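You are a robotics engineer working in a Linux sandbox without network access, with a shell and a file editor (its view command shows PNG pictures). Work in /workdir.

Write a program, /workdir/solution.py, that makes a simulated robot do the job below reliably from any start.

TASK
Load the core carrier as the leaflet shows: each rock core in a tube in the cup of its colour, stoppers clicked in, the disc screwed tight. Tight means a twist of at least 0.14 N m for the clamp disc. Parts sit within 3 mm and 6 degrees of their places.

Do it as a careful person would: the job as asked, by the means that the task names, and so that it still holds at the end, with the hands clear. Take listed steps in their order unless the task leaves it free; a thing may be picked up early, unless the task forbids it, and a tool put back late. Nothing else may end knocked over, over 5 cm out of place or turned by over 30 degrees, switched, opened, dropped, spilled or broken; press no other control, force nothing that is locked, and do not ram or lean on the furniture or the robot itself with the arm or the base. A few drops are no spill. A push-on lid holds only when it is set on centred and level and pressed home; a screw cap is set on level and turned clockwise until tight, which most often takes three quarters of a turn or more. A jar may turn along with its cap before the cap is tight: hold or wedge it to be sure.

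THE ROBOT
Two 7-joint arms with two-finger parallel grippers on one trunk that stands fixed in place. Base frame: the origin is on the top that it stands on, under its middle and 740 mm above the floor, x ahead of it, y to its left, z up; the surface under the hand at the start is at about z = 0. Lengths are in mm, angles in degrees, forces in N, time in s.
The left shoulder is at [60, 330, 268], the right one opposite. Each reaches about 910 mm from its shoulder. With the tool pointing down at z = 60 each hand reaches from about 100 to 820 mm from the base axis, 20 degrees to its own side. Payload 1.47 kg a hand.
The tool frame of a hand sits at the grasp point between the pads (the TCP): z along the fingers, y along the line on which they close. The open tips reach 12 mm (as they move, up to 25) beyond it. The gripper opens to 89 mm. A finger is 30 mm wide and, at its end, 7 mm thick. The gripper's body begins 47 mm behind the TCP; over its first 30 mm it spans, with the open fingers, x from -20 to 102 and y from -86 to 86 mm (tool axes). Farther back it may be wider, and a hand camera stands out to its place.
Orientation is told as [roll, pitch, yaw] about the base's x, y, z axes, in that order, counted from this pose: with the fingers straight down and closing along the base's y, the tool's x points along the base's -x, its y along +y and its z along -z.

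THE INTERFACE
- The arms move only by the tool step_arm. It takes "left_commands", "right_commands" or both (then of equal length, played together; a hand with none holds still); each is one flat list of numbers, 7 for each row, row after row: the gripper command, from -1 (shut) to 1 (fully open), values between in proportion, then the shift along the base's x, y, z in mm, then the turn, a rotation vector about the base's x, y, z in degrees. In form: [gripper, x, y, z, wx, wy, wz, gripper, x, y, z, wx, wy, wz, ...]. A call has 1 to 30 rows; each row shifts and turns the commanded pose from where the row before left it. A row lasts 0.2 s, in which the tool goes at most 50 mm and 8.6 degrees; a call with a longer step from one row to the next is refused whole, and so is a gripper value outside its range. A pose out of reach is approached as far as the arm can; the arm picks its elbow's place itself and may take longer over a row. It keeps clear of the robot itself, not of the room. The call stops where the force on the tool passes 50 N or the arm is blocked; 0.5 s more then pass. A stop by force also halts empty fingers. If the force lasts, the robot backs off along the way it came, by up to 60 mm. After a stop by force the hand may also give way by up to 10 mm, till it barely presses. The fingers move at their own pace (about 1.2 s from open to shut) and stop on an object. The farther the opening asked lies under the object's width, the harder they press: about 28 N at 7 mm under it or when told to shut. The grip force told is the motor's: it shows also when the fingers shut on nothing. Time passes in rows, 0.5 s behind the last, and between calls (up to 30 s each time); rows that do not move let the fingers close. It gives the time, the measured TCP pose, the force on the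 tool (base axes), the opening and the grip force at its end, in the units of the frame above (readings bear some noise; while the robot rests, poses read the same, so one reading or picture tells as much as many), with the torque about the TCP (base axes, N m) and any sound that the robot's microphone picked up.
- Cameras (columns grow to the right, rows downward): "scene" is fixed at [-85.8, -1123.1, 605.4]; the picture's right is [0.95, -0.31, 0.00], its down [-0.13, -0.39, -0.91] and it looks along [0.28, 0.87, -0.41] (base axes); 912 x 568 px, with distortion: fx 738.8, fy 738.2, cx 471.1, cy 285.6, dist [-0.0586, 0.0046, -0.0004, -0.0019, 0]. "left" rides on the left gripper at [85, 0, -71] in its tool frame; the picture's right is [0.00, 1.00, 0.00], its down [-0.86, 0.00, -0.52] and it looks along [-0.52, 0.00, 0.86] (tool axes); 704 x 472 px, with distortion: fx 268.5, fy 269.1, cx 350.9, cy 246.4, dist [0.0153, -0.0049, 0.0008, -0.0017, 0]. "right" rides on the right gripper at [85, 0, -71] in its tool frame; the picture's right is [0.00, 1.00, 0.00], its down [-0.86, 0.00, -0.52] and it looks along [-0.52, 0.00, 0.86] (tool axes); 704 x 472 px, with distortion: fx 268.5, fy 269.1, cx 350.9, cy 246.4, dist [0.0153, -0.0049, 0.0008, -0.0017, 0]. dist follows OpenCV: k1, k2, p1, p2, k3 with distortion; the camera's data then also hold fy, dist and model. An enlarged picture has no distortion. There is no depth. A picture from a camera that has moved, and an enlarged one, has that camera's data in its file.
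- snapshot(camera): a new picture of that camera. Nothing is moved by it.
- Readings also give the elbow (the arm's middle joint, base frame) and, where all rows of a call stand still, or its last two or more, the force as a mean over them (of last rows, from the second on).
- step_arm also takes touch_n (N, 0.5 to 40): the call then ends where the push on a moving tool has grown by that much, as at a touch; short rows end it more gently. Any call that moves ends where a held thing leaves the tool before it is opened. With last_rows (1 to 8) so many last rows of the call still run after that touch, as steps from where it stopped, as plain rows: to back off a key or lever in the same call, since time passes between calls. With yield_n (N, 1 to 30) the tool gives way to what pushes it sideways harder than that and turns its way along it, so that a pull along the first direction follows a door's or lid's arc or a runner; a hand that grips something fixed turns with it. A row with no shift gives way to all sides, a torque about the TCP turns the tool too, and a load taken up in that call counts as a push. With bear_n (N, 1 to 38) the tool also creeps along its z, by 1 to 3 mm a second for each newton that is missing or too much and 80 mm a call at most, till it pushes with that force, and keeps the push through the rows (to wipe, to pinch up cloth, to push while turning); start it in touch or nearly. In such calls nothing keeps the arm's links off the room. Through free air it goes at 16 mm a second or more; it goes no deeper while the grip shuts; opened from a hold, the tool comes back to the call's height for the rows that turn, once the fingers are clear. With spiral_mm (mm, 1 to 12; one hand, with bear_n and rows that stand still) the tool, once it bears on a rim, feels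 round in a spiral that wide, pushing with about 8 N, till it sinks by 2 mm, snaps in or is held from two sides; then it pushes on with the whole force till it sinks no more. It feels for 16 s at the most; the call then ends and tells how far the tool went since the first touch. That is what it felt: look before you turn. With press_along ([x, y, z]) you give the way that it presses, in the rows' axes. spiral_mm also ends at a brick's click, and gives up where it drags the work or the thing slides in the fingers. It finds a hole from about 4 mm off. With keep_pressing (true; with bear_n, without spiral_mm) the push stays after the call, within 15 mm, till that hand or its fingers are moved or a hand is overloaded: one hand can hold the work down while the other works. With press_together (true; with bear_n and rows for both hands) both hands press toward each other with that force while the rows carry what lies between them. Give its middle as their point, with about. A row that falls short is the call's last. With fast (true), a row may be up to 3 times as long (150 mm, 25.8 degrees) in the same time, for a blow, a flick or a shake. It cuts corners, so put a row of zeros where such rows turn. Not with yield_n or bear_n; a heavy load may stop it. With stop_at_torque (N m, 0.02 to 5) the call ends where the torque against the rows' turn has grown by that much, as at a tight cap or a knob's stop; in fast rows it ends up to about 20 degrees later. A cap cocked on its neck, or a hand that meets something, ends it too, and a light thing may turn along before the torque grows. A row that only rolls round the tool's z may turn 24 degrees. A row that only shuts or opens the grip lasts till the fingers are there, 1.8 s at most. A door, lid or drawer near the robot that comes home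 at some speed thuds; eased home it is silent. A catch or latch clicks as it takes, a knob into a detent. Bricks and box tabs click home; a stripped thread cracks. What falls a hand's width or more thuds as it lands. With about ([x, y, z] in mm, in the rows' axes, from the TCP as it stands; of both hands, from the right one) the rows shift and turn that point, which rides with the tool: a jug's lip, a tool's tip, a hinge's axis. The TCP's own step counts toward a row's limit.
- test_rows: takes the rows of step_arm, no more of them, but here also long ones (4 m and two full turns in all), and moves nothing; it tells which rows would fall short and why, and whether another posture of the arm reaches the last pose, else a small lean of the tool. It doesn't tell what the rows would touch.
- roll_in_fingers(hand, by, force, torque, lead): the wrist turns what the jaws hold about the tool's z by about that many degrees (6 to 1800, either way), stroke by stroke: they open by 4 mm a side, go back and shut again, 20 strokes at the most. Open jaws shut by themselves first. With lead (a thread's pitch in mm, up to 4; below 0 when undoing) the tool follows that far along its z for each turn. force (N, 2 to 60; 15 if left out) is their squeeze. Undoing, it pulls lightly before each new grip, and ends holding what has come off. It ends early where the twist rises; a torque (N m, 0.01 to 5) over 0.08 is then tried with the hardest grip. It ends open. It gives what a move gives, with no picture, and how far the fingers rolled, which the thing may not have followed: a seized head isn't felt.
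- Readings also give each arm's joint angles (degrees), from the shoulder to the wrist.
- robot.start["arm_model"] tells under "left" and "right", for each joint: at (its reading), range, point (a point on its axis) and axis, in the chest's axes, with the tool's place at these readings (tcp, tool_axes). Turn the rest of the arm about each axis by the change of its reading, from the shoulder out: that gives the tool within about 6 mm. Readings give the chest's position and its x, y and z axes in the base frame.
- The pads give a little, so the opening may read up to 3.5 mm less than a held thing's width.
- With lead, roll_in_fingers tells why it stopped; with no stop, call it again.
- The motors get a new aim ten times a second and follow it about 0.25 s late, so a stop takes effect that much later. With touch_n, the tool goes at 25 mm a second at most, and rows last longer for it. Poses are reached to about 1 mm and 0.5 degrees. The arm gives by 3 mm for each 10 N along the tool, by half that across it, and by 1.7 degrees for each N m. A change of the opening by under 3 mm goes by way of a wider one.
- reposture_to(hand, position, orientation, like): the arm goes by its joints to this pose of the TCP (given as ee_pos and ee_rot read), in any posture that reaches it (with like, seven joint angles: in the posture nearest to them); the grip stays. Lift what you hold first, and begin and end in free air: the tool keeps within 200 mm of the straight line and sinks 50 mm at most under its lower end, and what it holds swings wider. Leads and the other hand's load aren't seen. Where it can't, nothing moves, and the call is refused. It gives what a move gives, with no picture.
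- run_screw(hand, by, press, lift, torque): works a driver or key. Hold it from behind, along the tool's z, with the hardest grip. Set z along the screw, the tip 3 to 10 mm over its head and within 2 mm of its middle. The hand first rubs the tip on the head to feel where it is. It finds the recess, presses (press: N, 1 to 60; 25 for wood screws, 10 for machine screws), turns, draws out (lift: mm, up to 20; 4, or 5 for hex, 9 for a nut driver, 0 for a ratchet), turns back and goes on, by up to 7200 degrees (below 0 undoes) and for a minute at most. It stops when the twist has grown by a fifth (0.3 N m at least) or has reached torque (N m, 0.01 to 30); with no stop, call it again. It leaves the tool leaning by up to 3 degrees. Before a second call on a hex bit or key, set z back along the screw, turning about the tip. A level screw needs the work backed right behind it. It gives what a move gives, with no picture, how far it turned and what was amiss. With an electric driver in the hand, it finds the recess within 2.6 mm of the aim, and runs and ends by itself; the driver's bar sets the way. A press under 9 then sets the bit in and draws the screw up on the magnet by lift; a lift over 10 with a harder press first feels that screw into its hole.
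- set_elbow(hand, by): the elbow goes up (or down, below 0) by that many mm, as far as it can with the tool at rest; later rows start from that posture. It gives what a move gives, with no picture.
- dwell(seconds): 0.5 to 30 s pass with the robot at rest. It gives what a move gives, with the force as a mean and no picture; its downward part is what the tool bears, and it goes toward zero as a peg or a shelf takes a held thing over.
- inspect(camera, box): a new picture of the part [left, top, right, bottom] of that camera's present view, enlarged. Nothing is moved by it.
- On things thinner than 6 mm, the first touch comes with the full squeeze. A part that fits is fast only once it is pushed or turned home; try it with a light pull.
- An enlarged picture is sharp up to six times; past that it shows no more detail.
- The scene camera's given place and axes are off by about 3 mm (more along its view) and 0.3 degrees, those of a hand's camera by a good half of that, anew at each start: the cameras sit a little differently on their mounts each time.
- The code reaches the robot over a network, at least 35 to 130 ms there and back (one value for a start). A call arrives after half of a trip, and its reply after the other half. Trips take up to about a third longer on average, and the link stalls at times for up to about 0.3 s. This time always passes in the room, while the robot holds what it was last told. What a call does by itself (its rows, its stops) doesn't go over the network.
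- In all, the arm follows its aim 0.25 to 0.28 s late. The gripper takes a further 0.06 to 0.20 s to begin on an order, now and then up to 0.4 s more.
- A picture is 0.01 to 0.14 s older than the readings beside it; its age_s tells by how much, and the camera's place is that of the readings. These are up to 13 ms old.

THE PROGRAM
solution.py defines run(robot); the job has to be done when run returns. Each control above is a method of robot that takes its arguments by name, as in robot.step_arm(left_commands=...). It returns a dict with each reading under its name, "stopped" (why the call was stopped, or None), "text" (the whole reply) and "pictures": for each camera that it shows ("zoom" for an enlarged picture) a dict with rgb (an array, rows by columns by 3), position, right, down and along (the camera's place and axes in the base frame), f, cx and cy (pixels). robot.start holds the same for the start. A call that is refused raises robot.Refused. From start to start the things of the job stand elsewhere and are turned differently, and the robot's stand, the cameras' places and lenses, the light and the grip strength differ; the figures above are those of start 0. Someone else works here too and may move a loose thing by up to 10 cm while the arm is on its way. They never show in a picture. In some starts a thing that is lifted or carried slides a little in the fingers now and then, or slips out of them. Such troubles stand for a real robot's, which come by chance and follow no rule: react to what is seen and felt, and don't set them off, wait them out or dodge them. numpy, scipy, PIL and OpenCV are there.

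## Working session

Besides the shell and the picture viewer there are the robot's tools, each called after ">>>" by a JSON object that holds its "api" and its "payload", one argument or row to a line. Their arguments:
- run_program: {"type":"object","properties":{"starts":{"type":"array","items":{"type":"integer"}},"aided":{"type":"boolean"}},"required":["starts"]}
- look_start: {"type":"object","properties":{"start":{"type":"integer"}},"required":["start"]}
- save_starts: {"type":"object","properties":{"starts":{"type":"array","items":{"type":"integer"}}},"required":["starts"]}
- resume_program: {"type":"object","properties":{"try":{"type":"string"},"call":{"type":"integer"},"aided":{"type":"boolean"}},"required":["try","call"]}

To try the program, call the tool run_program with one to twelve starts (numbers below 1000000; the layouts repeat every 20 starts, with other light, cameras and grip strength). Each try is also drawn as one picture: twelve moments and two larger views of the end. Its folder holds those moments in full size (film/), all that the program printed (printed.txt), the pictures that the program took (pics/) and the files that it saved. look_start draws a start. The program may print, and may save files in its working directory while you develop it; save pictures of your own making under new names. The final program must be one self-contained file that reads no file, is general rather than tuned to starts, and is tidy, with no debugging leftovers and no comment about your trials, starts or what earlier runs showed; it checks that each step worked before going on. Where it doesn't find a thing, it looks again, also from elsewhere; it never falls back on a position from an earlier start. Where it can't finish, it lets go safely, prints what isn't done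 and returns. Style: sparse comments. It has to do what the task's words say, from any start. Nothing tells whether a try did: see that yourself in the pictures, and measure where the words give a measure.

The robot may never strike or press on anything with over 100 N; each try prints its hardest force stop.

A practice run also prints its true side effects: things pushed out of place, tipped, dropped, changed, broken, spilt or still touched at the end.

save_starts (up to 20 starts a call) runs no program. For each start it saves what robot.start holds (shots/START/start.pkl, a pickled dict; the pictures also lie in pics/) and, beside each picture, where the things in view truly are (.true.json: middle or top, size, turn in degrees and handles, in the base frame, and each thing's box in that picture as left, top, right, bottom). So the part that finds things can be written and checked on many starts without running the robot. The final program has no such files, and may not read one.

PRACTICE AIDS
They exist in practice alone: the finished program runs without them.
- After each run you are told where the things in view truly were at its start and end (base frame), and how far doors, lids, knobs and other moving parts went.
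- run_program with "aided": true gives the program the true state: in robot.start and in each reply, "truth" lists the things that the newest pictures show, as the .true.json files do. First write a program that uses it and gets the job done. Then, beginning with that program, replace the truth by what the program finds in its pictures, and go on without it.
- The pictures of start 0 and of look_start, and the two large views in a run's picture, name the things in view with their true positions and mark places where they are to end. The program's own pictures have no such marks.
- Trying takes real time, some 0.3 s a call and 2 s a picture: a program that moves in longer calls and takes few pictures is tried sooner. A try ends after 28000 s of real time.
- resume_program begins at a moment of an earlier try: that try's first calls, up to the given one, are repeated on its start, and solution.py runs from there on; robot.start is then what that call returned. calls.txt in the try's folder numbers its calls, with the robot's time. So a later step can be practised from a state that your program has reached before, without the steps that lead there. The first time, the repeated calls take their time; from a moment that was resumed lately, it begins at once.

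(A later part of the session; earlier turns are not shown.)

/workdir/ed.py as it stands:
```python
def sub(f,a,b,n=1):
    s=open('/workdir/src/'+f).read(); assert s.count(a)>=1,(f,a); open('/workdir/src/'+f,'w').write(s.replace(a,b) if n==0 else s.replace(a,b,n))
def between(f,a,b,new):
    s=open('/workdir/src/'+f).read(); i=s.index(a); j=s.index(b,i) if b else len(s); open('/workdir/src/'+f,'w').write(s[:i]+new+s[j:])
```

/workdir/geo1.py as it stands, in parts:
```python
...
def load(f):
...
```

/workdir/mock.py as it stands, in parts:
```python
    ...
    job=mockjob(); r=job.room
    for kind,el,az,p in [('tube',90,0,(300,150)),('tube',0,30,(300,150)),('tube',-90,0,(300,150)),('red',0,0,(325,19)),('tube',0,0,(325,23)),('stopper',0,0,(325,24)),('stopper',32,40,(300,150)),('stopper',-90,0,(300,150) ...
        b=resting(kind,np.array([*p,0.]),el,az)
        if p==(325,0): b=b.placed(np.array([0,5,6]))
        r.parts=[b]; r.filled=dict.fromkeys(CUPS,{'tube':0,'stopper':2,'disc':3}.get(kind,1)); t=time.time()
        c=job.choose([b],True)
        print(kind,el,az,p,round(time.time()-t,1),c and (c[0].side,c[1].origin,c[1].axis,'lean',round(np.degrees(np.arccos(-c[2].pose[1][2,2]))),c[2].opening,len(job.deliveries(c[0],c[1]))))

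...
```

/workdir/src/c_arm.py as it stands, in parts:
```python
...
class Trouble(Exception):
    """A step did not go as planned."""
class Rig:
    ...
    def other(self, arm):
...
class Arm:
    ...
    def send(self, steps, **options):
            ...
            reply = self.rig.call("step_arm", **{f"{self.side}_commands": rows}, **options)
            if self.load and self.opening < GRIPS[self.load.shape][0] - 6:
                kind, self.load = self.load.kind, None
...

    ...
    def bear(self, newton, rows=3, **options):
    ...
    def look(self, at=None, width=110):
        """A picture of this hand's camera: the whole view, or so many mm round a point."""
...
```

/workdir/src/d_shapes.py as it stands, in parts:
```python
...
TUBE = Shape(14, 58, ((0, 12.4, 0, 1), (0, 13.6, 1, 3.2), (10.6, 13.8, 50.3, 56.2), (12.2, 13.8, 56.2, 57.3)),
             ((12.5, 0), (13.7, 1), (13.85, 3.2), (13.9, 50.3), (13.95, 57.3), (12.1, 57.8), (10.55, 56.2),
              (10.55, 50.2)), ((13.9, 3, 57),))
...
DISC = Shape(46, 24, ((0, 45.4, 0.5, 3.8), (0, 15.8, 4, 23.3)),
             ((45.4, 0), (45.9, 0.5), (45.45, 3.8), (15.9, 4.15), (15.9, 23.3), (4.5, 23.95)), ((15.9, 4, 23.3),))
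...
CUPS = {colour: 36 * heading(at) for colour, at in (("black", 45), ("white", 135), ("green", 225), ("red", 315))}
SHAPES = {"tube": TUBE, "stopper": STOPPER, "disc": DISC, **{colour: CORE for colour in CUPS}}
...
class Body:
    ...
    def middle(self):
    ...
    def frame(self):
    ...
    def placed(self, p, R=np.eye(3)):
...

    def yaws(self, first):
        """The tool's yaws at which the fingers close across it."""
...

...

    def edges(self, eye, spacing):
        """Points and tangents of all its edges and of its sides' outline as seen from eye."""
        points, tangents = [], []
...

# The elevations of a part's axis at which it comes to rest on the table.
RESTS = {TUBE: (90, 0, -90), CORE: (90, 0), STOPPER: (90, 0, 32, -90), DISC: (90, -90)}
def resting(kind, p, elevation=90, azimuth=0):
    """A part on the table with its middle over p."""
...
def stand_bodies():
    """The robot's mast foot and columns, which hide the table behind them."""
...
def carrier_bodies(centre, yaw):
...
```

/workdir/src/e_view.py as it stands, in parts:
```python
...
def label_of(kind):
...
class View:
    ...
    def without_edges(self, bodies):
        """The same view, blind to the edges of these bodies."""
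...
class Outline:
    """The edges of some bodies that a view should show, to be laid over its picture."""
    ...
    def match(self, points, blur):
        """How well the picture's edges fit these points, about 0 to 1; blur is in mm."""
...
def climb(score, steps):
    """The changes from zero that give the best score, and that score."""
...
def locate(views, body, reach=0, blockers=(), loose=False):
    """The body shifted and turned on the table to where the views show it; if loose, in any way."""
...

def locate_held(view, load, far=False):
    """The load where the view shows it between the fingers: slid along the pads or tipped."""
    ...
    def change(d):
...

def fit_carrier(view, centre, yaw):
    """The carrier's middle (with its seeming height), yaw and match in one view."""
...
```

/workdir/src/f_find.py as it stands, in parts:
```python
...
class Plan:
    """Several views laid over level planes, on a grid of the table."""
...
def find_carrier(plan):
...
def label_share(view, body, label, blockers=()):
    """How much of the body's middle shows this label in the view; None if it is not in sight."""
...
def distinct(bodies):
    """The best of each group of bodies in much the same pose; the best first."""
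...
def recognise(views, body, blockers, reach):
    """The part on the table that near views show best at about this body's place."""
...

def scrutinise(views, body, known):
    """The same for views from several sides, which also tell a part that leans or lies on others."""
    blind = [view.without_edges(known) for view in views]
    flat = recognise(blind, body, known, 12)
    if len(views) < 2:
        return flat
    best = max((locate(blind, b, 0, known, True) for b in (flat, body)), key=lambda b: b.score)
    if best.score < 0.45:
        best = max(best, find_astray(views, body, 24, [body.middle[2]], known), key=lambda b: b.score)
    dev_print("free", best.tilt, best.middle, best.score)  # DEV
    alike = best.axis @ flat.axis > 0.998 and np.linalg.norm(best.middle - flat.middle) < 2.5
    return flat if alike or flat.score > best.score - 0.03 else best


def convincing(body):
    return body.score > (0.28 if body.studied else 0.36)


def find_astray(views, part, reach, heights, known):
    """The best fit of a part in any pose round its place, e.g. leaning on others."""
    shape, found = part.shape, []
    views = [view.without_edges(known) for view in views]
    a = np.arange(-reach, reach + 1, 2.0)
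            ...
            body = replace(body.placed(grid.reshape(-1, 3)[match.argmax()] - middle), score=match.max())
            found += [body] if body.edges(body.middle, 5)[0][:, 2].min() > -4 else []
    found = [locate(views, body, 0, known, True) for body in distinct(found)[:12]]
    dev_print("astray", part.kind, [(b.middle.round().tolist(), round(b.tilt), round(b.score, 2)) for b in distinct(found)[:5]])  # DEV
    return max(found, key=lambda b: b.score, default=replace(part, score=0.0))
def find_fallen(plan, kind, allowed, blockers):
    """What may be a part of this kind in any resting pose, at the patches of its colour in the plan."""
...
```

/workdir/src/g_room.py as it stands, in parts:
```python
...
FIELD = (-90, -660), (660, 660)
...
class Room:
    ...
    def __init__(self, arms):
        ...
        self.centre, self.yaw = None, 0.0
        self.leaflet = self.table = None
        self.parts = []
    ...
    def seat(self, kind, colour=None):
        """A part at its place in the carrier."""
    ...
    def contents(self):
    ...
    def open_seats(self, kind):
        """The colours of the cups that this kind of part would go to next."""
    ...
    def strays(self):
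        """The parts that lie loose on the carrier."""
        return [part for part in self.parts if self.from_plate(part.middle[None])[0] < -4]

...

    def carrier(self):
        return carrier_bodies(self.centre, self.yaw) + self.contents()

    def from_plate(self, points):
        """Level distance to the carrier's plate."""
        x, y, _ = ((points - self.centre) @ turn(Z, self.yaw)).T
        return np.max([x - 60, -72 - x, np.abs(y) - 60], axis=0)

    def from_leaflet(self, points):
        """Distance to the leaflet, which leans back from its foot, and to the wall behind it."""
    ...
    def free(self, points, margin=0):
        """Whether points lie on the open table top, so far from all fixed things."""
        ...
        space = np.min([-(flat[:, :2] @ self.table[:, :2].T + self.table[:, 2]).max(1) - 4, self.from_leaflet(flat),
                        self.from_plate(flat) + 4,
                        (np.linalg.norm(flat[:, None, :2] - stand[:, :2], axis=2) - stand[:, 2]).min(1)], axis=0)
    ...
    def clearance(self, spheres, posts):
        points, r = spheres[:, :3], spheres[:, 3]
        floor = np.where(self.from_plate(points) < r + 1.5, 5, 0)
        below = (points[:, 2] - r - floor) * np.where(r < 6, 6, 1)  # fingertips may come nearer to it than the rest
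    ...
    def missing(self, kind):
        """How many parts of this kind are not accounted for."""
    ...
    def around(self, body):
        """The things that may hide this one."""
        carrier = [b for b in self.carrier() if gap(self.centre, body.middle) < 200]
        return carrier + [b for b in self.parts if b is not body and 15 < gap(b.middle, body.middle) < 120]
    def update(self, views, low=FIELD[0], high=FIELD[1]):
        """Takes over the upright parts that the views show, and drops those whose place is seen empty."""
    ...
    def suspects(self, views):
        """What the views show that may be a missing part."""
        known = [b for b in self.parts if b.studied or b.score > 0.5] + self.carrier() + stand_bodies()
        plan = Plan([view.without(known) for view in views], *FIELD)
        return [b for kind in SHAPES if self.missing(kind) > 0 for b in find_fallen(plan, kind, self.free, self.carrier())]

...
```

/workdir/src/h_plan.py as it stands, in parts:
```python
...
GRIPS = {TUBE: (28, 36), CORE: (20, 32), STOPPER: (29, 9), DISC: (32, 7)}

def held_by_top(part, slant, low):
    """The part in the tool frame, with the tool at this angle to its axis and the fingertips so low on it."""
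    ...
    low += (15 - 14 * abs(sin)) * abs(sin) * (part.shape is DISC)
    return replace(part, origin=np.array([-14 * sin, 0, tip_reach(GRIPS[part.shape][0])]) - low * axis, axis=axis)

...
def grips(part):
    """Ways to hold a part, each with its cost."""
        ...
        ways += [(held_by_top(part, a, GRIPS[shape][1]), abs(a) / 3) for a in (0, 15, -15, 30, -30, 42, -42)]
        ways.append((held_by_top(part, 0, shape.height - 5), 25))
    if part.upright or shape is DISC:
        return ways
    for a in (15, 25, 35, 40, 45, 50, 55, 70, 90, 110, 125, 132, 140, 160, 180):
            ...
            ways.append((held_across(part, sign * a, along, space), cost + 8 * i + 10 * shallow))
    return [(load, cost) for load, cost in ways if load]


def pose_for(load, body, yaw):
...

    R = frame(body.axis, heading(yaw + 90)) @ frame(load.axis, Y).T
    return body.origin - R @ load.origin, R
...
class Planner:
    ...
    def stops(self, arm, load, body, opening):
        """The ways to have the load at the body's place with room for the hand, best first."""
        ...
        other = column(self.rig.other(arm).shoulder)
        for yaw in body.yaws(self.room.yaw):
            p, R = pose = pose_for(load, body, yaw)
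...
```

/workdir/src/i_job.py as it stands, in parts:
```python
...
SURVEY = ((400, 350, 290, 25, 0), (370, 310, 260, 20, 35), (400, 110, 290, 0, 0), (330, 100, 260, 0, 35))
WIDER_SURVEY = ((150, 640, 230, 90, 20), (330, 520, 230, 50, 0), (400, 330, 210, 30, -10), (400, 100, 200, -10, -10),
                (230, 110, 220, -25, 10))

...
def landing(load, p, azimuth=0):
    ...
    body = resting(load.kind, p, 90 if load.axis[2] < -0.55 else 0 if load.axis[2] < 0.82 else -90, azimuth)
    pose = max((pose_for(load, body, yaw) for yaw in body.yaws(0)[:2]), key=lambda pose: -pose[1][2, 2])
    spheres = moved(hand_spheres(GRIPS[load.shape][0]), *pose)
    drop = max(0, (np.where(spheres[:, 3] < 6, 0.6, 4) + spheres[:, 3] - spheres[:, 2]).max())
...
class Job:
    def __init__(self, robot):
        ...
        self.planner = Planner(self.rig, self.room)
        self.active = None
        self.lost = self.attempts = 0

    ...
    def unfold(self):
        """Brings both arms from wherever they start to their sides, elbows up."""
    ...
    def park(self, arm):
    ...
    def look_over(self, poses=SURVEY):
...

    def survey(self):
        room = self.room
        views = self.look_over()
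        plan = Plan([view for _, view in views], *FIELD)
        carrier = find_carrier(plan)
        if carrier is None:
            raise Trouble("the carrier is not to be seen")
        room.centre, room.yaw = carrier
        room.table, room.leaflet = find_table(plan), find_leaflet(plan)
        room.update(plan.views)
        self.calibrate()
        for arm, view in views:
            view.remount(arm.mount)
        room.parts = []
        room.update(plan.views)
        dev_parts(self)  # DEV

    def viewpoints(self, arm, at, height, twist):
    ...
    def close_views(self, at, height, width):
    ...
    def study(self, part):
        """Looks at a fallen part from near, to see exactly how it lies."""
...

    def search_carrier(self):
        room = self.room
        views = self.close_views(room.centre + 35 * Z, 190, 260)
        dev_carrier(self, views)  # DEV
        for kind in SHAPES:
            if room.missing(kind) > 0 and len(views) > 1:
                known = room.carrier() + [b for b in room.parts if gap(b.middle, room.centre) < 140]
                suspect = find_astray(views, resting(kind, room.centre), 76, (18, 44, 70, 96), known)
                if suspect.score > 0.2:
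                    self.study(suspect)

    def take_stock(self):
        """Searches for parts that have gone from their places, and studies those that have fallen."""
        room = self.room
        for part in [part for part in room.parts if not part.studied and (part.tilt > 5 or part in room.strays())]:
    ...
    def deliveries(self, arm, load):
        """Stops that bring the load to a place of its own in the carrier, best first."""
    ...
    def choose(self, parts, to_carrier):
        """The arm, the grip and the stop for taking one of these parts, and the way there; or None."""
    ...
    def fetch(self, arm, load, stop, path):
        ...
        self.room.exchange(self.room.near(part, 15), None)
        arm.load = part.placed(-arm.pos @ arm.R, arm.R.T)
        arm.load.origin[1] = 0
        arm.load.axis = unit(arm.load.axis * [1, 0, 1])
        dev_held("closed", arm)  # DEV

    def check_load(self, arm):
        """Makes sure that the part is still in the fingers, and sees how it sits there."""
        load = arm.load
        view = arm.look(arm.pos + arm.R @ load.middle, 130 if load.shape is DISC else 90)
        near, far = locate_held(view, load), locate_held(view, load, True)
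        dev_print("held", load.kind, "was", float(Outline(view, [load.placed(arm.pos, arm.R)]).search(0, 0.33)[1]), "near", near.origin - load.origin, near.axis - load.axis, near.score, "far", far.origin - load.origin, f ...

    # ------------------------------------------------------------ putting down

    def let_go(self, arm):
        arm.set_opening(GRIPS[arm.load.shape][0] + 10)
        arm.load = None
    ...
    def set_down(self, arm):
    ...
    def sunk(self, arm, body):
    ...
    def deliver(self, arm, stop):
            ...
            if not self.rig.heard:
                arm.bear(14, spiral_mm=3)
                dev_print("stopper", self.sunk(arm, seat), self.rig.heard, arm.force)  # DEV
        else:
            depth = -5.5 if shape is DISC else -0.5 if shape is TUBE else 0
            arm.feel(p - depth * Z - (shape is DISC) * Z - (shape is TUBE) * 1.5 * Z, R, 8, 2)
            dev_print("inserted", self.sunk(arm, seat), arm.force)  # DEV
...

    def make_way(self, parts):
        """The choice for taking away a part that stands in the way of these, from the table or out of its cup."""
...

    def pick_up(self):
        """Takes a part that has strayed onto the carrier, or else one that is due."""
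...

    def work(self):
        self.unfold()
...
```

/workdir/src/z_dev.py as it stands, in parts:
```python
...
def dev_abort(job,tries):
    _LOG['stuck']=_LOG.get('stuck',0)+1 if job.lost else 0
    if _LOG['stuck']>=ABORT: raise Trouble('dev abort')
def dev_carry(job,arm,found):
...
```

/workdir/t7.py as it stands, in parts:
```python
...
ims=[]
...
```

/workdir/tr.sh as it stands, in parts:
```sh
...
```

```bash
cd /workdir && cat > e1.py <<'E'
from ed import *
# ---- shapes
sub('d_shapes.py','''    def edges(self, eye, spacing):
        """Points and tangents of all its edges''','''    def depth(self, points):
        """How deep these points lie in it; below zero outside."""
        p = (points - self.origin) @ self.frame
        r, z = np.hypot(p[:, 0], p[:, 1]), p[:, 2]
        solids = self.shape.solids + ((0, 13.8, 0, 46),) * (self.shape is TUBE)
        return np.max([np.min([outer - r, r - inner if inner else outer - r, z - low, high - z], axis=0)
                       for inner, outer, low, high in solids], axis=0)

    def skin(self):
        """Points all over its sides."""
        rings = [(r, z) for _, r, low, high in self.shape.solids for z in (low, high)]
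        rings += [(r, z) for r, low, high in self.shape.walls for z in np.arange(low, high, 4)]
        points = [r * heading(a) + z * Z for r, z in rings for a in np.arange(0, 360, min(22.5, 300 / r))]
        return np.array(points) @ self.frame.T + self.origin

    def edges(self, eye, spacing):
        """Points and tangents of all its edges''')
sub('d_shapes.py','''# The elevations of a part's axis''','''class Plate:
    """The carrier's square base plate."""
    HALF, TOP = 64, 6

    def __init__(self, centre, yaw):
        self.origin = self.middle = centre
        self.frame = turn(Z, yaw)

    def distance(self, points):
        """Level distance from its rim; below zero over it."""
        return np.abs((points - self.origin) @ self.frame)[..., :2].max(-1) - self.HALF

    def depth(self, points):
        return np.minimum(-self.distance(points), self.TOP - points[:, 2])

    def hides(self, points, eye):
        t = (self.TOP - 1.2 - points[:, 2]) / (eye[2] - points[:, 2])
        return (t > 0) & (self.distance(points + t[:, None] * (eye - points)) < -0.3)

    def edges(self, eye, spacing):
        side = np.array([(x, y, z) for x, z in ((self.HALF - 1, self.TOP), (self.HALF, self.TOP - 1), (self.HALF, 0))
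                         for y in np.arange(-self.HALF, self.HALF, spacing)])
        turns = [self.frame @ turn(Z, a) for a in (0, 90, 180, 270)]
        return (np.vstack([side @ R.T for R in turns]) + self.origin,
                np.repeat([R[:, 1] for R in turns], len(side), axis=0))


def can_rest(body, known, slack=2.5):
    """Whether the body touches the table or a known thing, and sinks into none."""
    points = body.skin()
    near = [other for other in known if gap(other.middle, body.middle) < 160]
    return abs(max([-points[:, 2].min()] + [other.depth(points).max() for other in near])) < slack


# The elevations of a part's axis''')
# ---- held
between('e_view.py','def locate_held','def fit_carrier','''def locate_held(view, load):
    """The load as the view shows it in the fingers, where it may have slid or tipped."""
    p, R = view.hand_pos, view.hand_R
    pivot, down = np.array([0, 0, tip_reach(view.opening) - 6]), unit(-R[2] * [1, 0, 1])

    def fit(change, blur):
        body = load.placed(-pivot).placed(pivot + change[0] * down, turn(Y, change[1]))
        outline = Outline(view, [body.placed(p, R)])
        return replace(body, score=float(outline.match(outline.points, blur)) - abs(change[1]) / 400)

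    def refined(start):
        return fit(start + climb(lambda d: fit(start + d, 0.35).score, np.array([0.6, 1.5]))[0], 0.35)

    start = max(product(range(-8, 13), range(-36, 37, 3)), key=lambda change: fit(change, 0.6).score)
    near, far = refined(np.zeros(2)), refined(np.array(start, float))
    dev_print("held", load.kind, "near", near.middle - load.middle, near.axis - load.axis, near.score, "far", far.middle - load.middle, far.axis - load.axis, far.score)  # DEV
    seen = far if far.score > near.score + 0.12 else near
    return seen if seen.score > 0.42 and np.linalg.norm(seen.origin - load.origin) > 2 else load


''')
# ---- find
between('f_find.py','def scrutinise','def convincing','''def scrutinise(views, body, known):
    """The same for views from several sides, which also tell a part that leans or lies on others."""
    blind = [view.without_edges(known) for view in views]
    flat = weighed(blind, recognise(blind, body, known, 12), known)
    if len(views) < 2:
        return flat
    best = max((weighed(blind, locate(blind, b, 0, known, True), known) for b in (flat, body)), key=lambda b: b.score)
    if best.score < 0.45:
        best = max(best, find_astray(views, body, 24, [body.middle[2]], known), key=lambda b: b.score)
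    dev_print("free", best.tilt, best.middle, best.score)  # DEV
    alike = best.axis @ flat.axis > 0.998 and np.linalg.norm(best.middle - flat.middle) < 2.5
    return flat if flat.score > 0 and (alike or flat.score > best.score - 0.03) else best


def weighed(views, body, known):
    """The body with its score cut if its colour is wrong, and to nothing if it could not rest so."""
    shares = [label_share(view, body, label_of(body.kind), known) for view in views]
    colour = max([share for share in shares if share is not None and body.shape is not TUBE], default=1)
    return replace(body, score=body.score * min(1, 0.4 + colour) * can_rest(body, known))


''')
sub('f_find.py','''            found += [body] if body.edges(body.middle, 5)[0][:, 2].min() > -4 else []
    found = [locate(views, body, 0, known, True) for body in distinct(found)[:12]]
''','''            found.append(body)
    found = islice((body for body in distinct(found) if can_rest(body, known, 6)), 14)
    found = [weighed(views, locate(views, body, 0, known, True), known) for body in found]
''')
# ---- room
sub('g_room.py','''        self.leaflet = self.table = None''','''        self.leaflet = self.table = None''')
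between('g_room.py','    def carrier(self):','    def from_leaflet','''    def carrier(self):
        return carrier_bodies(self.centre, self.yaw) + self.contents()

    @property
    def plate(self):
        return Plate(self.centre, self.yaw)

''')
sub('g_room.py','self.from_plate(part.middle[None])[0] < -4','self.plate.distance(part.middle) < 0')
sub('g_room.py','self.from_plate(flat) + 4','self.plate.distance(flat) + 4')
sub('g_room.py','np.where(self.from_plate(points) < r + 1.5, 5, 0)','np.where(self.plate.distance(points) < r + 1, Plate.TOP, 0)')
sub('g_room.py','''        carrier = [b for b in self.carrier() if gap(self.centre, body.middle) < 200]''','''        carrier = [*self.carrier(), self.plate] if gap(self.centre, body.middle) < 200 else []''')
sub('g_room.py','''+ self.carrier() + stand_bodies()''','''+ self.carrier() + [self.plate] + stand_bodies()''')
sub('g_room.py','''        return [b for kind in SHAPES if self.missing(kind) > 0 for b in find_fallen(plan, kind, self.free, self.carrier())]''',
'''        found = [b for kind in SHAPES if self.missing(kind) > 0 for b in find_fallen(plan, kind, self.free, self.carrier())]
        return [body for body in found if self.free(body.middle)]''')
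E
python e1.py && cat > t9.py <<'E'
from vt import *
import vt
n=0
for d in sys.argv[1:]:
    J=metas(d); out=[]
    for e in J:
        if not e['load'] or not e['zoom']: continue
        k,o,a=e['load']; p,R=np.array(e['p']),np.array(e['R']); L=Body(SHAPES[k],np.array(o),np.array(a),k); b=L.placed(p,R)
        T=[t for t in e['truth'] if KIND.get(t['name'])==k]
        if not T: continue
        t=min(T,key=lambda t:np.linalg.norm(t['centre']-b.middle)); err=(t['centre']-b.middle)
        tilt=t['tilt']-b.tilt; s=locate_held(mkview(e),L); n+=1
        if np.abs(err).max()>1.7 or abs(tilt)>2 or s is not L: print(d[5:],e['n'],k,'true',(err@R).round(1),round(tilt),'seen',(s.middle-L.middle).round(1),round(s.placed(p,R).tilt-b.tilt),round(s.score,2))
print(n)
E
time python t9.py runs/011* runs/012* runs/015*
```

```text
011_start71 378 green true [0.3 0.6 1. ] 0 seen [ 2.2  0.  -2.3] -3 0.58
012_start61 384 stopper true [-2.1  0.  -0.5] 0 seen [0. 0. 0.] 0 0.0
012_start61 462 stopper true [ 7.1 -0.7 -5.5] 90 seen [0. 0. 0.] 0 0.0
012_start61 467 stopper true [ 6.9 -0.1 -4.7] 90 seen [0. 0. 0.] 0 0.0
012_start62 326 tube true [-4.9 -0.  -0. ] 0 seen [0. 0. 0.] 0 0.0
012_start62 331 tube true [-5.8  0.2  0.4] 0 seen [0. 0. 0.] 0 0.0
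012_start62 353 tube true [2.8 0.4 3.1] 0 seen [0. 0. 0.] 0 0.0
012_start62 359 tube true [ 2.4 -0.1  2.8] 179 seen [0. 0. 0.] 0 0.0
012_start62 381 tube true [-1.8  0.2  0. ] 180 seen [0. 0. 0.] 0 0.0
012_start62 386 tube true [-1.9 -0.4 -0.5] 180 seen [0. 0. 0.] 0 0.0
012_start62 522 red true [-1.1  0.4 -3.6] 1 seen [ 0.1  0.  -3.2] 0 0.68
012_start62 531 red true [-0.4  0.4 -4.5] 1 seen [-0.   0.  -3.6] 0 0.67
012_start62 540 red true [-1.3  0.2 -5.5] 1 seen [-0.2  0.  -4.7] 1 0.68
012_start62 554 red true [-1.2  0.1 -4.9] 1 seen [ 0.5  0.  -6.3] 1 0.56
012_start62 568 red true [-1.1  0.1 -6. ] 1 seen [-0.2  0.  -5.2] 1 0.65
012_start62 578 red true [-1.6 -0.4 -6. ] 1 seen [-0.2  0.  -6.4] 1 0.66
012_start62 589 red true [-1.4  0.4 -7.2] 1 seen [-0.2  0.  -6.8] 1 0.66
012_start62 601 red true [-1.   0.6 -6.6] 1 seen [-0.1  0.  -6.6] 0 0.68
012_start63 300 green true [-0.3 -0.1  1.9] 0 seen [0. 0. 0.] 0 0.0
012_start79 448 stopper true [-1.9  0.2 -0. ] 0 seen [0. 0. 0.] 0 0.0
015_start66 452 black true [-0.2 -0.1  5. ] 1 seen [0. 0. 0.] 0 0.0
286
real	4m35.603s
user	4m25.879s
sys	0m7.144s
```

```bash
cd /workdir && grep -n ' held black' runs/015_start66/trace.txt; ./tr.sh runs/015_start66 440 462 200 | cut -c1-190; python t7.py runs/015_start66 446 452 ; cp pics/z.png pics/z2.png; python t7.py runs/011_start71 372 378; python - <<'E'
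import cv2,numpy as np
a=cv2.imread('/workdir/pics/z2.png');b=cv2.imread('/workdir/pics/z.png');cv2.imwrite('/workdir/pics/z.png',cv2.resize(np.vstack([a,b]),None,fx=.7,fy=.7))
E
```

```text
400:#452 held black was 0.08 near [ 7.61  0.   -6.59] [-0.09  0.    0.  ] 0.13 far [-1.12  0.    6.09] [-0.  0. -0.] 0.35
#440     . step_a r 1  597.70 [ 344.3 -156.    99.8] [   0.1    0.  -149.6] F [-0.5  0.1 -0.5] 35.0 [ 26 -14   6 155   2  39   0]  
#441     . step_a r 6 {'touch_n': 5} 600.00 [ 343.3 -156.7   57.6] [   0.1   -0.2 -150.2] F [-0.7  0.6  0.8] 35.0 [ 25  -6   7 157   1  30   1]  
#442     . step_a r 1  600.80 [ 343.2 -156.7   57.7] [   0.1   -0.1 -150.2] F [-0.2  0.5 -0.2] 35.0 [ 25  -6   7 157   1  30   1]  
#443 down black [ 344.1  -156.18    0.  ] 0.88 black err [ 0.49 -0.67 -0.  ]
#444     . step_a r 1  601.80 [ 344.5 -155.9   57.2] [  -0.1    0.1 -149.8] F [-0.2  0.3 -1.4] 35.0 [ 25  -6   6 157   2  29   0]  
#445     . step_a r 1  603.20 [ 344.6 -156.    57.5] [  -0.2    0.2 -149.8] F [ 0.6  0.  -0.7] 19.7 [ 25  -6   6 157   2  29   0]  
#446     . step_a r 1  604.00 [ 344.6 -156.    57.5] [  -0.2    0.2 -149.8] F [ 0.4 -0.1  0.6] 19.7 [ 25  -6   6 157   2  29   0]  
#449     . step_a r 13  607.40 [350.3  76.7 171.3] [  -0.1    0.1 -120. ] F [ 0.3  0.5 -0.2] 19.7 [ 39   9  16 116  -3  55  -3]  
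#450     . step_a r 2  608.30 [349.7  76.6 135.9] [  -0.1    0.1 -120. ] F [-0.2 -0.6  0. ] 19.7 [ 39  12  16 118  -4  50  -2]  
#451     . step_a r 1  609.10 [349.6  76.6 135.5] [  -0.1    0.1 -120. ] F [1.3 0.5 0.5] 19.7 [ 39  12  16 118  -4  50  -2]  
#452 held black was 0.08 near [ 7.61  0.   -6.59] [-0.09  0.    0.  ] 0.13 far [-1.12  0.    6.09] [-0.  0. -0.] 0.35
#453     . step_a r 2  610.50 [351.8  76.3 125.9] [   0.4    0.3 -120. ] F [ 0.4  0.7 -0.1] 19.7 [ 39  13  16 119  -5  48  -2]  
#454     . step_a r 1  611.30 [350.2  75.5 124.9] [  -0.1    0.3 -119.5] F [ 0.5 -0.1  0.5] 19.7 [ 39  13  16 119  -5  48  -3]  
#455     . step_a r 1  612.10 [350.3  75.7 125. ] [   0.    -0.2 -120. ] F [-0.6  0.4  0.7] 19.7 [ 39  13  16 119  -5  49  -2]  
#456     . step_a r 1  612.90 [350.3  75.5 124.7] [  -0.1    0.3 -120. ] F [ 0.2 -0.4 -0.5] 19.7 [ 39  13  16 119  -5  48  -2]  
#457     . step_a r 1  613.60 [350.1  77.  125.7] [  -0.1    0.3 -120. ] F [-0.2  0.4 -0.3] 19.7 [ 39  13  16 119  -5  48  -2]  
#458     . step_a r 1  614.40 [350.7  75.6 125.5] [  -0.1    0.3 -120. ] F [-0.5  0.5  0.4] 19.7 [ 39  13  16 119  -5  48  -2]  
#459     . step_a r 17 {'touch_n': 8} 618.40 [351.   77.4  93.4] [  -0.1    0.3 -120. ] F [0.9 0.5 1.3] 19.7 [ 39  17  16 120  -6  43  -1]  
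#459 inserted -1.66 [0.9 0.5 1.3]
#460     . step_a r 1  619.50 [351.6  77.6  94. ] [   0.2    0.1 -120. ] F [0.5 0.5 3.7] 29.8 [ 40  17  16 120  -7  44  -1]  
#461     . step_a r 1  620.50 [349.7  77.1 125.7] [   0.3    0.1 -120. ] F [-0.6  0.5 -0.1] 29.8 [ 39  13  16 119  -5  48  -2]  
#462     . step_a r 1  621.30 [349.8  77.2 125.7] [   0.2    0.1 -120. ] F [-0.3  0.6  0.5] 29.8 [ 39  13  16 119  -5  48  -2]  
```

View /workdir/pics/z.png

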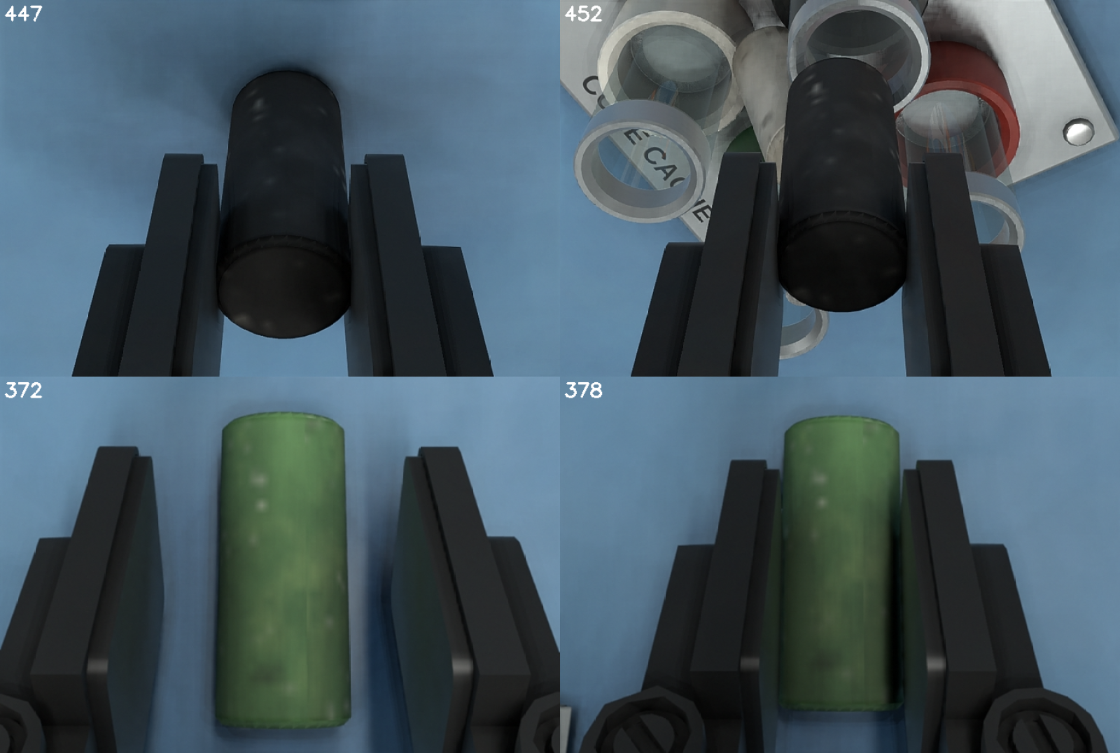

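```bash
cd /workdir && cat > e1.py <<'E'
from ed import *
between('e_view.py','    def refined(start):','def fit_carrier','''    def refined(start):
        return fit(start + climb(lambda d: fit(start + d, 0.35).score, np.array([0.6, 1.5]))[0], 0.35)

    coarse = max(product(range(-8, 13), range(-30, 31, 3)), key=lambda change: fit(change, 0.6).score)
    seen = max(refined(np.zeros(2)), refined(np.array(coarse, float)), key=lambda body: body.score)
    unmoved = max(fit(change, 0.35).score for change in product((-1.4, -0.7, 0, 0.7, 1.4), (-2, 0, 2)))
    dev_print("held", load.kind, unmoved, "seen", seen.middle - load.middle, seen.axis - load.axis, seen.score)  # DEV
    return seen if seen.score > max(0.28, unmoved + 0.13) else load


''')
E
python e1.py; (python t9.py runs/011* runs/015* runs/016* runs/012_start61 > o1.txt &  python t9.py runs/012_start6[234] runs/012_start7* > o2.txt; wait); cat o1.txt o2.txt | grep -v 'seen \[0. 0. 0.\]'; grep -c . o1.txt o2.txt; tail -qn1 o1.txt o2.txt
```

```text
011_start71 324 red true [-0.4 -0.2  0.1] 0 seen [0.4 0.  0.2] 1 0.82
015_start66 452 black true [-0.2 -0.1  5. ] 1 seen [-0.2  0.   4.8] 1 0.4
015_start67 230 tube true [-0.5 -0.   0.3] 0 seen [-0.1  0.   0.3] 1 0.82
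192
012_start62 359 tube true [ 2.4 -0.1  2.8] 179 seen [-2.6  0.  -2. ] 9 0.5
012_start62 522 red true [-1.1  0.4 -3.6] 1 seen [ 0.1  0.  -3.2] 0 0.68
012_start62 531 red true [-0.4  0.4 -4.5] 1 seen [-0.   0.  -3.6] 0 0.67
012_start62 540 red true [-1.3  0.2 -5.5] 1 seen [-0.2  0.  -4.7] 1 0.68
012_start62 554 red true [-1.2  0.1 -4.9] 1 seen [ 0.   0.  -4.8] 0 0.63
012_start62 568 red true [-1.1  0.1 -6. ] 1 seen [-0.2  0.  -5.2] 1 0.65
012_start62 578 red true [-1.6 -0.4 -6. ] 1 seen [-0.2  0.  -6.4] 1 0.66
012_start62 589 red true [-1.4  0.4 -7.2] 1 seen [-0.2  0.  -6.8] 1 0.66
012_start62 601 red true [-1.   0.6 -6.6] 1 seen [-0.1  0.  -6.6] 0 0.68
139
o1.txt:7
o2.txt:17
192
139
```

```bash
cd /workdir && grep -hE '^#[0-9]+ (stopper|again|spiral) ' runs/01[1-6]*/trace.txt | awk '{print $2,$3,$4,$5}' | sort | uniq -c | sort -k3 -n | awk '{printf "%s | ", $0} END {print ""}' | tr -s ' '; grep -hE '^#[0-9]+ inserted ' runs/01[1-6]*/trace.txt | awk '{printf "%s ", $3} END {print ""}'; grep -h 'roll_i' runs/012_start63/trace.txt | cut -c1-700; grep -h 'heard' runs/01[1-6]*/trace.txt | grep -o "heard[^']*" | sort | uniq -c
```

```text
 1 again -29.40 [0.5 0.6 | 1 again -27.70 [ 0.2 | 1 spiral -27.60 [-1.8 -1.7 | 1 spiral -26.70 [-0.3 -0.4 | 1 again -26.50 [0.4 0.2 | 1 again -25.60 [ 0.3 | 1 spiral -25.40 [1.1 1.6 | 1 again -24.70 [ 0.3 | 1 spiral -24.61 [-0.5 1.9 | 1 spiral -24.11 [ 0.7 | 1 again -24.00 [0.6 0.4 | 1 again -23.80 [ 0.3 | 1 spiral -23.51 [-1.3 1.3 | 1 again -23.40 [-0.3 0.6 | 1 spiral -23.11 [-1.5 0.2 | 1 spiral -22.90 [-1.3 1.5 | 1 again -22.80 [ 0.3 | 1 again -22.70 [1. 0.2 | 1 spiral -22.61 [-1. 0.5 | 1 spiral -22.60 [-0.6 0.7 | 1 stopper -2.30 [] [-1.6 | 1 stopper -1.80 [] [-0.4 | 1 again -0.80 [-2.5 -6. | 2 stopper -0.30 ['heard: snap'] | 2 stopper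 -0.20 ['heard: snap'] | 4 stopper -0.10 ['heard: snap'] | 1 stopper -0.09 ['heard: snap'] | 1 stopper -0.01 ['heard: snap'] | 3 stopper 0.00 ['heard: snap'] | 4 stopper -0.00 ['heard: snap'] | 5 stopper 0.10 ['heard: snap'] | 2 stopper 0.20 ['heard: snap'] | 2 stopper 0.30 ['heard: snap'] | 1 again 0.39 [-3.7 3.1 | 1 stopper 1.10 ['heard: snap'] | 
-0.20 -0.10 -0.11 -0.20 -0.54 -1.24 -0.14 -0.08 -4.40 0.20 -0.00 -0.30 -0.31 -1.48 -1.19 -0.66 0.20 -4.00 -0.10 -0.10 -16.40 -0.30 0.54 0.86 -0.08 0.20 -0.00 -0.50 -18.00 0.40 -0.58 -0.64 0.22 -7.40 -0.50 0.00 -0.20 0.10 0.62 1.04 0.54 -29.50 -27.70 -26.70 -25.50 -24.70 -24.20 -23.80 -23.10 -22.90 -22.60 -0.40 -0.00 0.10 -0.31 0.30 0.70 -0.60 -0.10 -4.10 -0.10 -0.00 -0.22 0.00 1.14 0.20 1.10 0.50 -4.30 -0.20 -0.20 -0.10 0.00 -0.04 0.50 1.42 -0.12 -4.30 -0.20 -0.30 -0.00 -0.21 -0.00 -0.15 -1.31 0.49 -4.20 -0.40 0.10 -0.00 -0.10 0.00 -1.66 -0.00 -0.00 0.20 -0.10 0.10 -0.10 -0.20 
#449     . roll_i l 0 {'hand': 'left', 'by': 720, 'force': 20, 'torque': 0.22, 'lead': 1.5} 589.80 [274.9 -49.7 109.4] [  0.2  -0.5 119.7] F [0.3 0.1 0.3] 47.3 [ 37   4  23 133  -2  43   2]  ['fingers rolled: 720.0', 'strokes: 6']
#450     . roll_i l 0 {'hand': 'left', 'by': 720, 'force': 20, 'torque': 0.22, 'lead': 1.5} 626.70 [274.9 -49.5 107.7] [  0.3  -0.8 119.6] F [0.  0.  0.7] 47.7 [ 35   5  26 133  -3  43   2] the twist at the wrist rose to the torque asked for ['fingers rolled: 342.0', 'strokes: 5']
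     54 heard: snap
      2 heard: thud
      1 heard: thud, thud
```

```bash
cd /workdir && cat > e1.py <<'E'
from ed import *
import re
# ---- end grips
sub('h_plan.py','''def held_by_top(part, slant, low):''','''def endwise(load):
    return abs(load.axis[1]) > 0.7


def span(load):
    return load.shape.height if endwise(load) else GRIPS[load.shape][0]


def held_by_top(part, slant, low):''')
sub('h_plan.py','''    return [(load, cost) for load, cost in ways if load]
''','''    if abs(part.tilt - 90) < 25:
        for out, axis in product((0, 9, -9), (Y, -Y)):
            at = np.array([out, 0, tip_reach(shape.height) - shape.radius + 2.5])
            ways.append((replace(part, origin=at - axis * shape.height / 2, axis=axis), 48 + abs(out)))
    return [(load, cost) for load, cost in ways if load]


def yaws_for(load, body, first=0):
    """The tool's yaws at which it may hold the body so."""
    if abs(body.axis[2]) > 0.9:
        return first + np.arange(0, 360, 15)
    return bearing(body.axis) + np.array([-90 * load.axis[1]] if endwise(load) else [0, 180])
''')
sub('h_plan.py','''    R = frame(body.axis, heading(yaw + 90)) @ frame(load.axis, Y).T''','''    side = X if endwise(load) else Y
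    R = frame(body.axis, tool(yaw) @ side) @ frame(load.axis, side).T''')
sub('h_plan.py','for yaw in body.yaws(self.room.yaw):','for yaw in yaws_for(load, body, self.room.yaw):')
sub('h_plan.py','''        ways.append((held_by_top(part, 0, shape.height - 5), 25))
''','''        ways.append((held_by_top(part, 0, shape.height - 5), 25))
        ways += [(load.placed(out * X), cost + 30) for load, cost in ways[:5] + ways[-1:] for out in (8, -8)]
''')
between('d_shapes.py','    def yaws(self, first):','    def hides','')
sub('c_arm.py','''self.opening < GRIPS[self.load.shape][0] - 6''','self.opening < span(self.load) - 6')
s=open('src/i_job.py').read()
s=s.replace('GRIPS[load.shape][0]','span(load)').replace('GRIPS[arm.load.shape][0]','span(arm.load)').replace('GRIPS[part.shape][0]','span(load)')
s=s.replace('for yaw in body.yaws(0)[:2])','for yaw in yaws_for(load, body)[:2])')
open('src/i_job.py','w').write(s)
sub('i_job.py','''        arm.load = part.placed(-arm.pos @ arm.R, arm.R.T)
        arm.load.origin[1] = 0
        arm.load.axis = unit(arm.load.axis * [1, 0, 1])
''','''        held, centred = part.placed(-arm.pos @ arm.R, arm.R.T), np.array([1, 0, 1])
        arm.load = load if endwise(load) else replace(held, origin=held.origin * centred, axis=unit(held.axis * centred))
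''')
between('i_job.py','    def check_load','    # ------------------------------------------------------------ putting','''    def check_load(self, arm):
        """Sees how the part sits in the fingers."""
        load = arm.load
        arm.load = locate_held(arm.look(arm.pos + arm.R @ load.middle, 130 if load.shape is DISC else 90), load)
        if arm.load.axis @ load.axis < 0.99:
            raise Trouble(f"the {load.kind} has tipped in the fingers")

''')
sub('i_job.py',''', (400, 100, 200, -10, -10),
                (230, 110, 220, -25, 10))''',''', (400, 100, 200, -10, -10))''')
between('i_job.py','    def search_carrier','    def take_stock','''    def search_carrier(self):
        room = self.room
        views = self.close_views(room.centre + 35 * Z, 190, 260)
        dev_carrier(self, views)  # DEV
        for kind in [kind for kind in SHAPES if room.missing(kind) > 0 and len(views) > 1]:
            if kind in room.open_seats(kind) and self.in_place(self.rig.arms[0], room.seat(kind, kind), False):
                room.filled[kind] += 1
                continue
            known = [*room.carrier(), room.plate] + [b for b in room.parts if gap(b.middle, room.centre) < 150]
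            suspect = find_astray(views, resting(kind, room.centre), 84, (18, 44, 70, 96), known)
            if suspect.score > 0.17:
                self.study(suspect)

''')
sub('i_job.py','''if kind in room.open_seats(kind) and self.in_place(self.rig.arms[0], room.seat(kind, kind), False):''',
'''if kind in room.open_seats(kind) and self.seated(views, room.seat(kind, kind)):''')
between('i_job.py','    def survey(self):','        room.centre, room.yaw = carrier','''    def survey(self):
        room, views = self.room, []
        for poses in (SURVEY, WIDER_SURVEY):
            views += self.look_over(poses)
            plan = Plan([view for _, view in views], *FIELD)
            carrier = find_carrier(plan)
            if carrier:
                break
        else:
            raise Trouble("the carrier is not to be seen")
''')
sub('i_job.py','''        room.parts = []
        room.update(plan.views)
''','''        room.parts = []
        room.update(plan.views)
        self.ready = True
''')
sub('i_job.py','''        self.active = None
        self.lost = self.attempts = 0''','''        self.active, self.ready = None, False
        self.lost = self.attempts = 0''')
sub('i_job.py','''                arm.bear(14, spiral_mm=3)
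                dev_print("stopper", self.sunk(arm, seat), self.rig.heard, arm.force)  # DEV
''','''                arm.bear(14, spiral_mm=3)
                dev_print("stopper", self.sunk(arm, seat), self.rig.heard, arm.force)  # DEV
            if not self.rig.heard and self.sunk(arm, seat) < -0.7:
                raise Trouble("the stopper does not click in")
''')
between('i_job.py','    def make_way','    def pick_up','''    def in_the_way(self, part):
        """The parts next to this one without which a hand would get at it."""
        trial = Planner(self.rig, copy.copy(self.room))
        others = sorted((b for b in self.room.parts if b is not part), key=lambda b: gap(b.middle, part.middle))
        for n in range(1, 1 + sum(gap(b.middle, part.middle) < 130 for b in others)):
            trial.room.parts = others[n:]
            if any(trial.stops(arm, load, part, span(load) + 9) for arm in self.rig.arms for load, _ in grips(part)):
                return others[:n]
        return []

    def make_way(self, parts):
        """The choice for taking away a part that stands in the way of these, from the table or out of its cup."""
        room = self.room
        choice = self.choose([other for part in parts for other in self.in_the_way(part)], False)
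        if choice or not room.strays():
            return choice
        stray = room.strays()[0]
        for colour in sorted(CUPS, key=lambda colour: gap(room.seat("tube", colour).middle, stray.middle))[:3]:
            tube = replace(room.seat("tube", colour), studied=True, core=colour * (room.filled[colour] == 2))
            choice = room.filled[colour] in (1, 2) and self.choose([tube], False)
            if choice:
                room.filled[colour], stray.studied = 0, False
                room.parts.append(tube)
                return choice
        return None

''')
between('i_job.py','    def work(self):',None,'''    def prepare(self):
        self.room.centre = self.active = None
        self.unfold()
        self.survey()

    def work(self):
        """Goes on till the disc is tight, or till many tries in a row have added nothing."""
        tries = most = 0
        while not self.room.clamped and tries < (20 if self.ready else 3):
            try:
                self.advance() if self.ready else self.prepare()
            except Trouble as trouble:
                print(f"Trying again: {trouble}")
            done = len(self.room.contents())
            tries, most = (0, done) if done > most else (tries + 1, most)
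            if dev_abort(self, tries): break  # DEV

    def withdraw(self):
        """Puts down what is still held, and takes the hand clear."""
        for _ in range(4):
            try:
                if self.active and self.active.load:
                    self.set_down(self.active)
                if self.active:
                    self.park(self.active)
            except Trouble as trouble:
                print(f"Trying again: {trouble}")

    def undone(self):
        steps = [f"{step} in the {colour} cup" for i, step in enumerate(("tube", "core", "stopper"))
                 for colour, count in self.room.filled.items() if count <= i]
        return steps + ["disc screwed tight"] * (not self.room.clamped)


def run(robot):
    job = Job(robot)
    job.work()
    job.withdraw()
    print("Not done: " + ", ".join(job.undone()) if job.undone() else "The carrier is loaded and clamped.")
    dev_end(job)  # DEV
''')
sub('z_dev.py',"    if _LOG['stuck']>=ABORT: raise Trouble('dev abort')","    return _LOG['stuck']>=ABORT")
E
python e1.py && ./build.sh && python - <<'E'
import re
s=open('/workdir/mock.py').read()
i=s.index("    for kind,el,az,p in"); j=s.index("        r.parts=[b]; r.filled")
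s=s[:i]+'''    for kind,el,az,p in [('tube',90,0,(300,150)),('tube',0,30,(300,150)),('tube',-90,0,(300,150)),('red',0,0,(325,24)),('tube',0,0,(325,27)),('stopper',0,0,(325,28)),('stopper',32,40,(300,150)),('stopper',-90,0,(300,150)),('disc',90,0,(300,-250)),('disc',70,0,(300,-250)),('red',0,90,(251,-50)),('red',0,0,(325,4.5)),('tube',0,0,(325,9)),('stopper',90,0,(325,-3)),('stopper',90,0,(325,4)),('stopper',0,0,(325,3)),('stopper',0,90,(325,3)),('red',90,0,(325,-5)),('red',0,90,(512,-50)),('red',0,90,(66,0))]:
        b=resting(kind,np.array([*p,0.]),el,az)
        if r.plate.distance(b.middle)<0: b=b.placed(np.array([0,0,6]))
'''+s[j:]
s=s.replace("len(job.deliveries(c[0],c[1]))))","len(job.deliveries(c[0],c[1])),can_rest(b,[*r.carrier(),r.plate])))")
open('/workdir/mock.py','w').write(s)
E
python mock.py
```

```text
1888 solution.py
tube 90 0 (300, 150) 1.9 ('left', array([-0.,  0., 61.]), array([ 0.,  0., -1.]), 'lean', 0, 43, 52, np.True_)
tube 0 30 (300, 150) 0.3 ('left', array([20.16,  0.  , 43.54]), array([-0.71,  0.  , -0.71]), 'lean', 45, 43, 0, np.True_)
tube -90 0 (300, 150) 1.7 ('right', array([27.85,  0.  , -6.5 ]), array([-0.82,  0.  ,  0.57]), 'lean', 55, 43, 0, np.True_)
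red 0 0 (325, 24) 0.3 ('right', array([ -9.  , -22.  ,  16.28]), array([0., 1., 0.]), 'lean', 0, 53, 0, np.True_)
tube 0 0 (325, 27) 0.3 ('left', array([-17.85,   0.  ,  39.82]), array([ 0.82,  0.  , -0.57]), 'lean', 35, 43, 0, np.True_)
stopper 0 0 (325, 28) 0.3 ('right', array([-9. , -9.5, 13.2]), array([0., 1., 0.]), 'lean', 0, 28, 0, np.True_)
stopper 32 40 (300, 150) 0.2 ('left', array([-5.94,  0.  , 31.41]), array([ 0.42,  0.  , -0.91]), 'lean', 33, 44, 0, np.True_)
stopper -90 0 (300, 150) 1.5 ('left', array([-0.99,  0.  , 15.47]), array([-0.82,  0.  ,  0.57]), 'lean', 55, 44, 0, np.True_)
disc 90 0 (300, -250) 0.6 ('right', array([-0.  ,  0.  , 31.69]), array([ 0.,  0., -1.]), 'lean', 0, 47, 23, np.True_)
disc 70 0 (300, -250) 0.6 ('right', array([-0.  ,  0.  , 31.69]), array([ 0.,  0., -1.]), 'lean', 20, 47, 23, np.True_)
red 0 90 (251, -50) 0.3 ('left', array([ -9.  , -22.  ,  16.28]), array([0., 1., 0.]), 'lean', 0, 53, 0, np.True_)
red 0 0 (325, 4.5) 0.3 ('right', array([ -9.  , -22.  ,  16.28]), array([0., 1., 0.]), 'lean', 0, 53, 0, np.True_)
tube 0 0 (325, 9) 0.3 ('right', array([  0.  , -29.  ,  10.21]), array([0., 1., 0.]), 'lean', 0, 67, 0, np.True_)
stopper 90 0 (325, -3) 0.4 None
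stopper 90 0 (325, 4) 0.7 ('right', array([-8.  ,  0.  , 33.92]), array([ 0.,  0., -1.]), 'lean', 0, 38, 62, np.True_)
stopper 0 0 (325, 3) 0.2 ('right', array([-9. , -9.5, 13.2]), array([0., 1., 0.]), 'lean', 0, 28, 0, np.True_)
stopper 0 90 (325, 3) 0.1 None
red 90 0 (325, -5) 0.4 None
red 0 90 (512, -50) 0.3 ('right', array([ -9.  , -22.  ,  16.28]), array([0., 1., 0.]), 'lean', 0, 53, 0, np.True_)
red 0 90 (66, 0) 0.1 None
None
right Body(shape=Shape(radius=14, height=58, solids=((0, 12.4, 0, 1), (0, 13.6, 1, 3.2), (10.6, 13.8, 50.3, 56.2), (12.2, 13.8, 56.2, 57.3)), rings=((12.5, 0), (13.7, 1), (13.85, 3.2), (13.9, 50.3), (13.95, 57.3), (12.1, 57.8), (10.55, 56.2), (10.55, 50.2)), walls=((13.9, 3, 57),)), origin=array([-0.,  0., 61.]), axis=array([ 0.,  0., -1.]), kind='tube', score=0.0, detail=1.0, studied=True, core='black') [350.46 -24.54  67.  ] {'black': 0, 'white': 1, 'green': 1, 'red': 1} 0 0 ['tube'] 2
```

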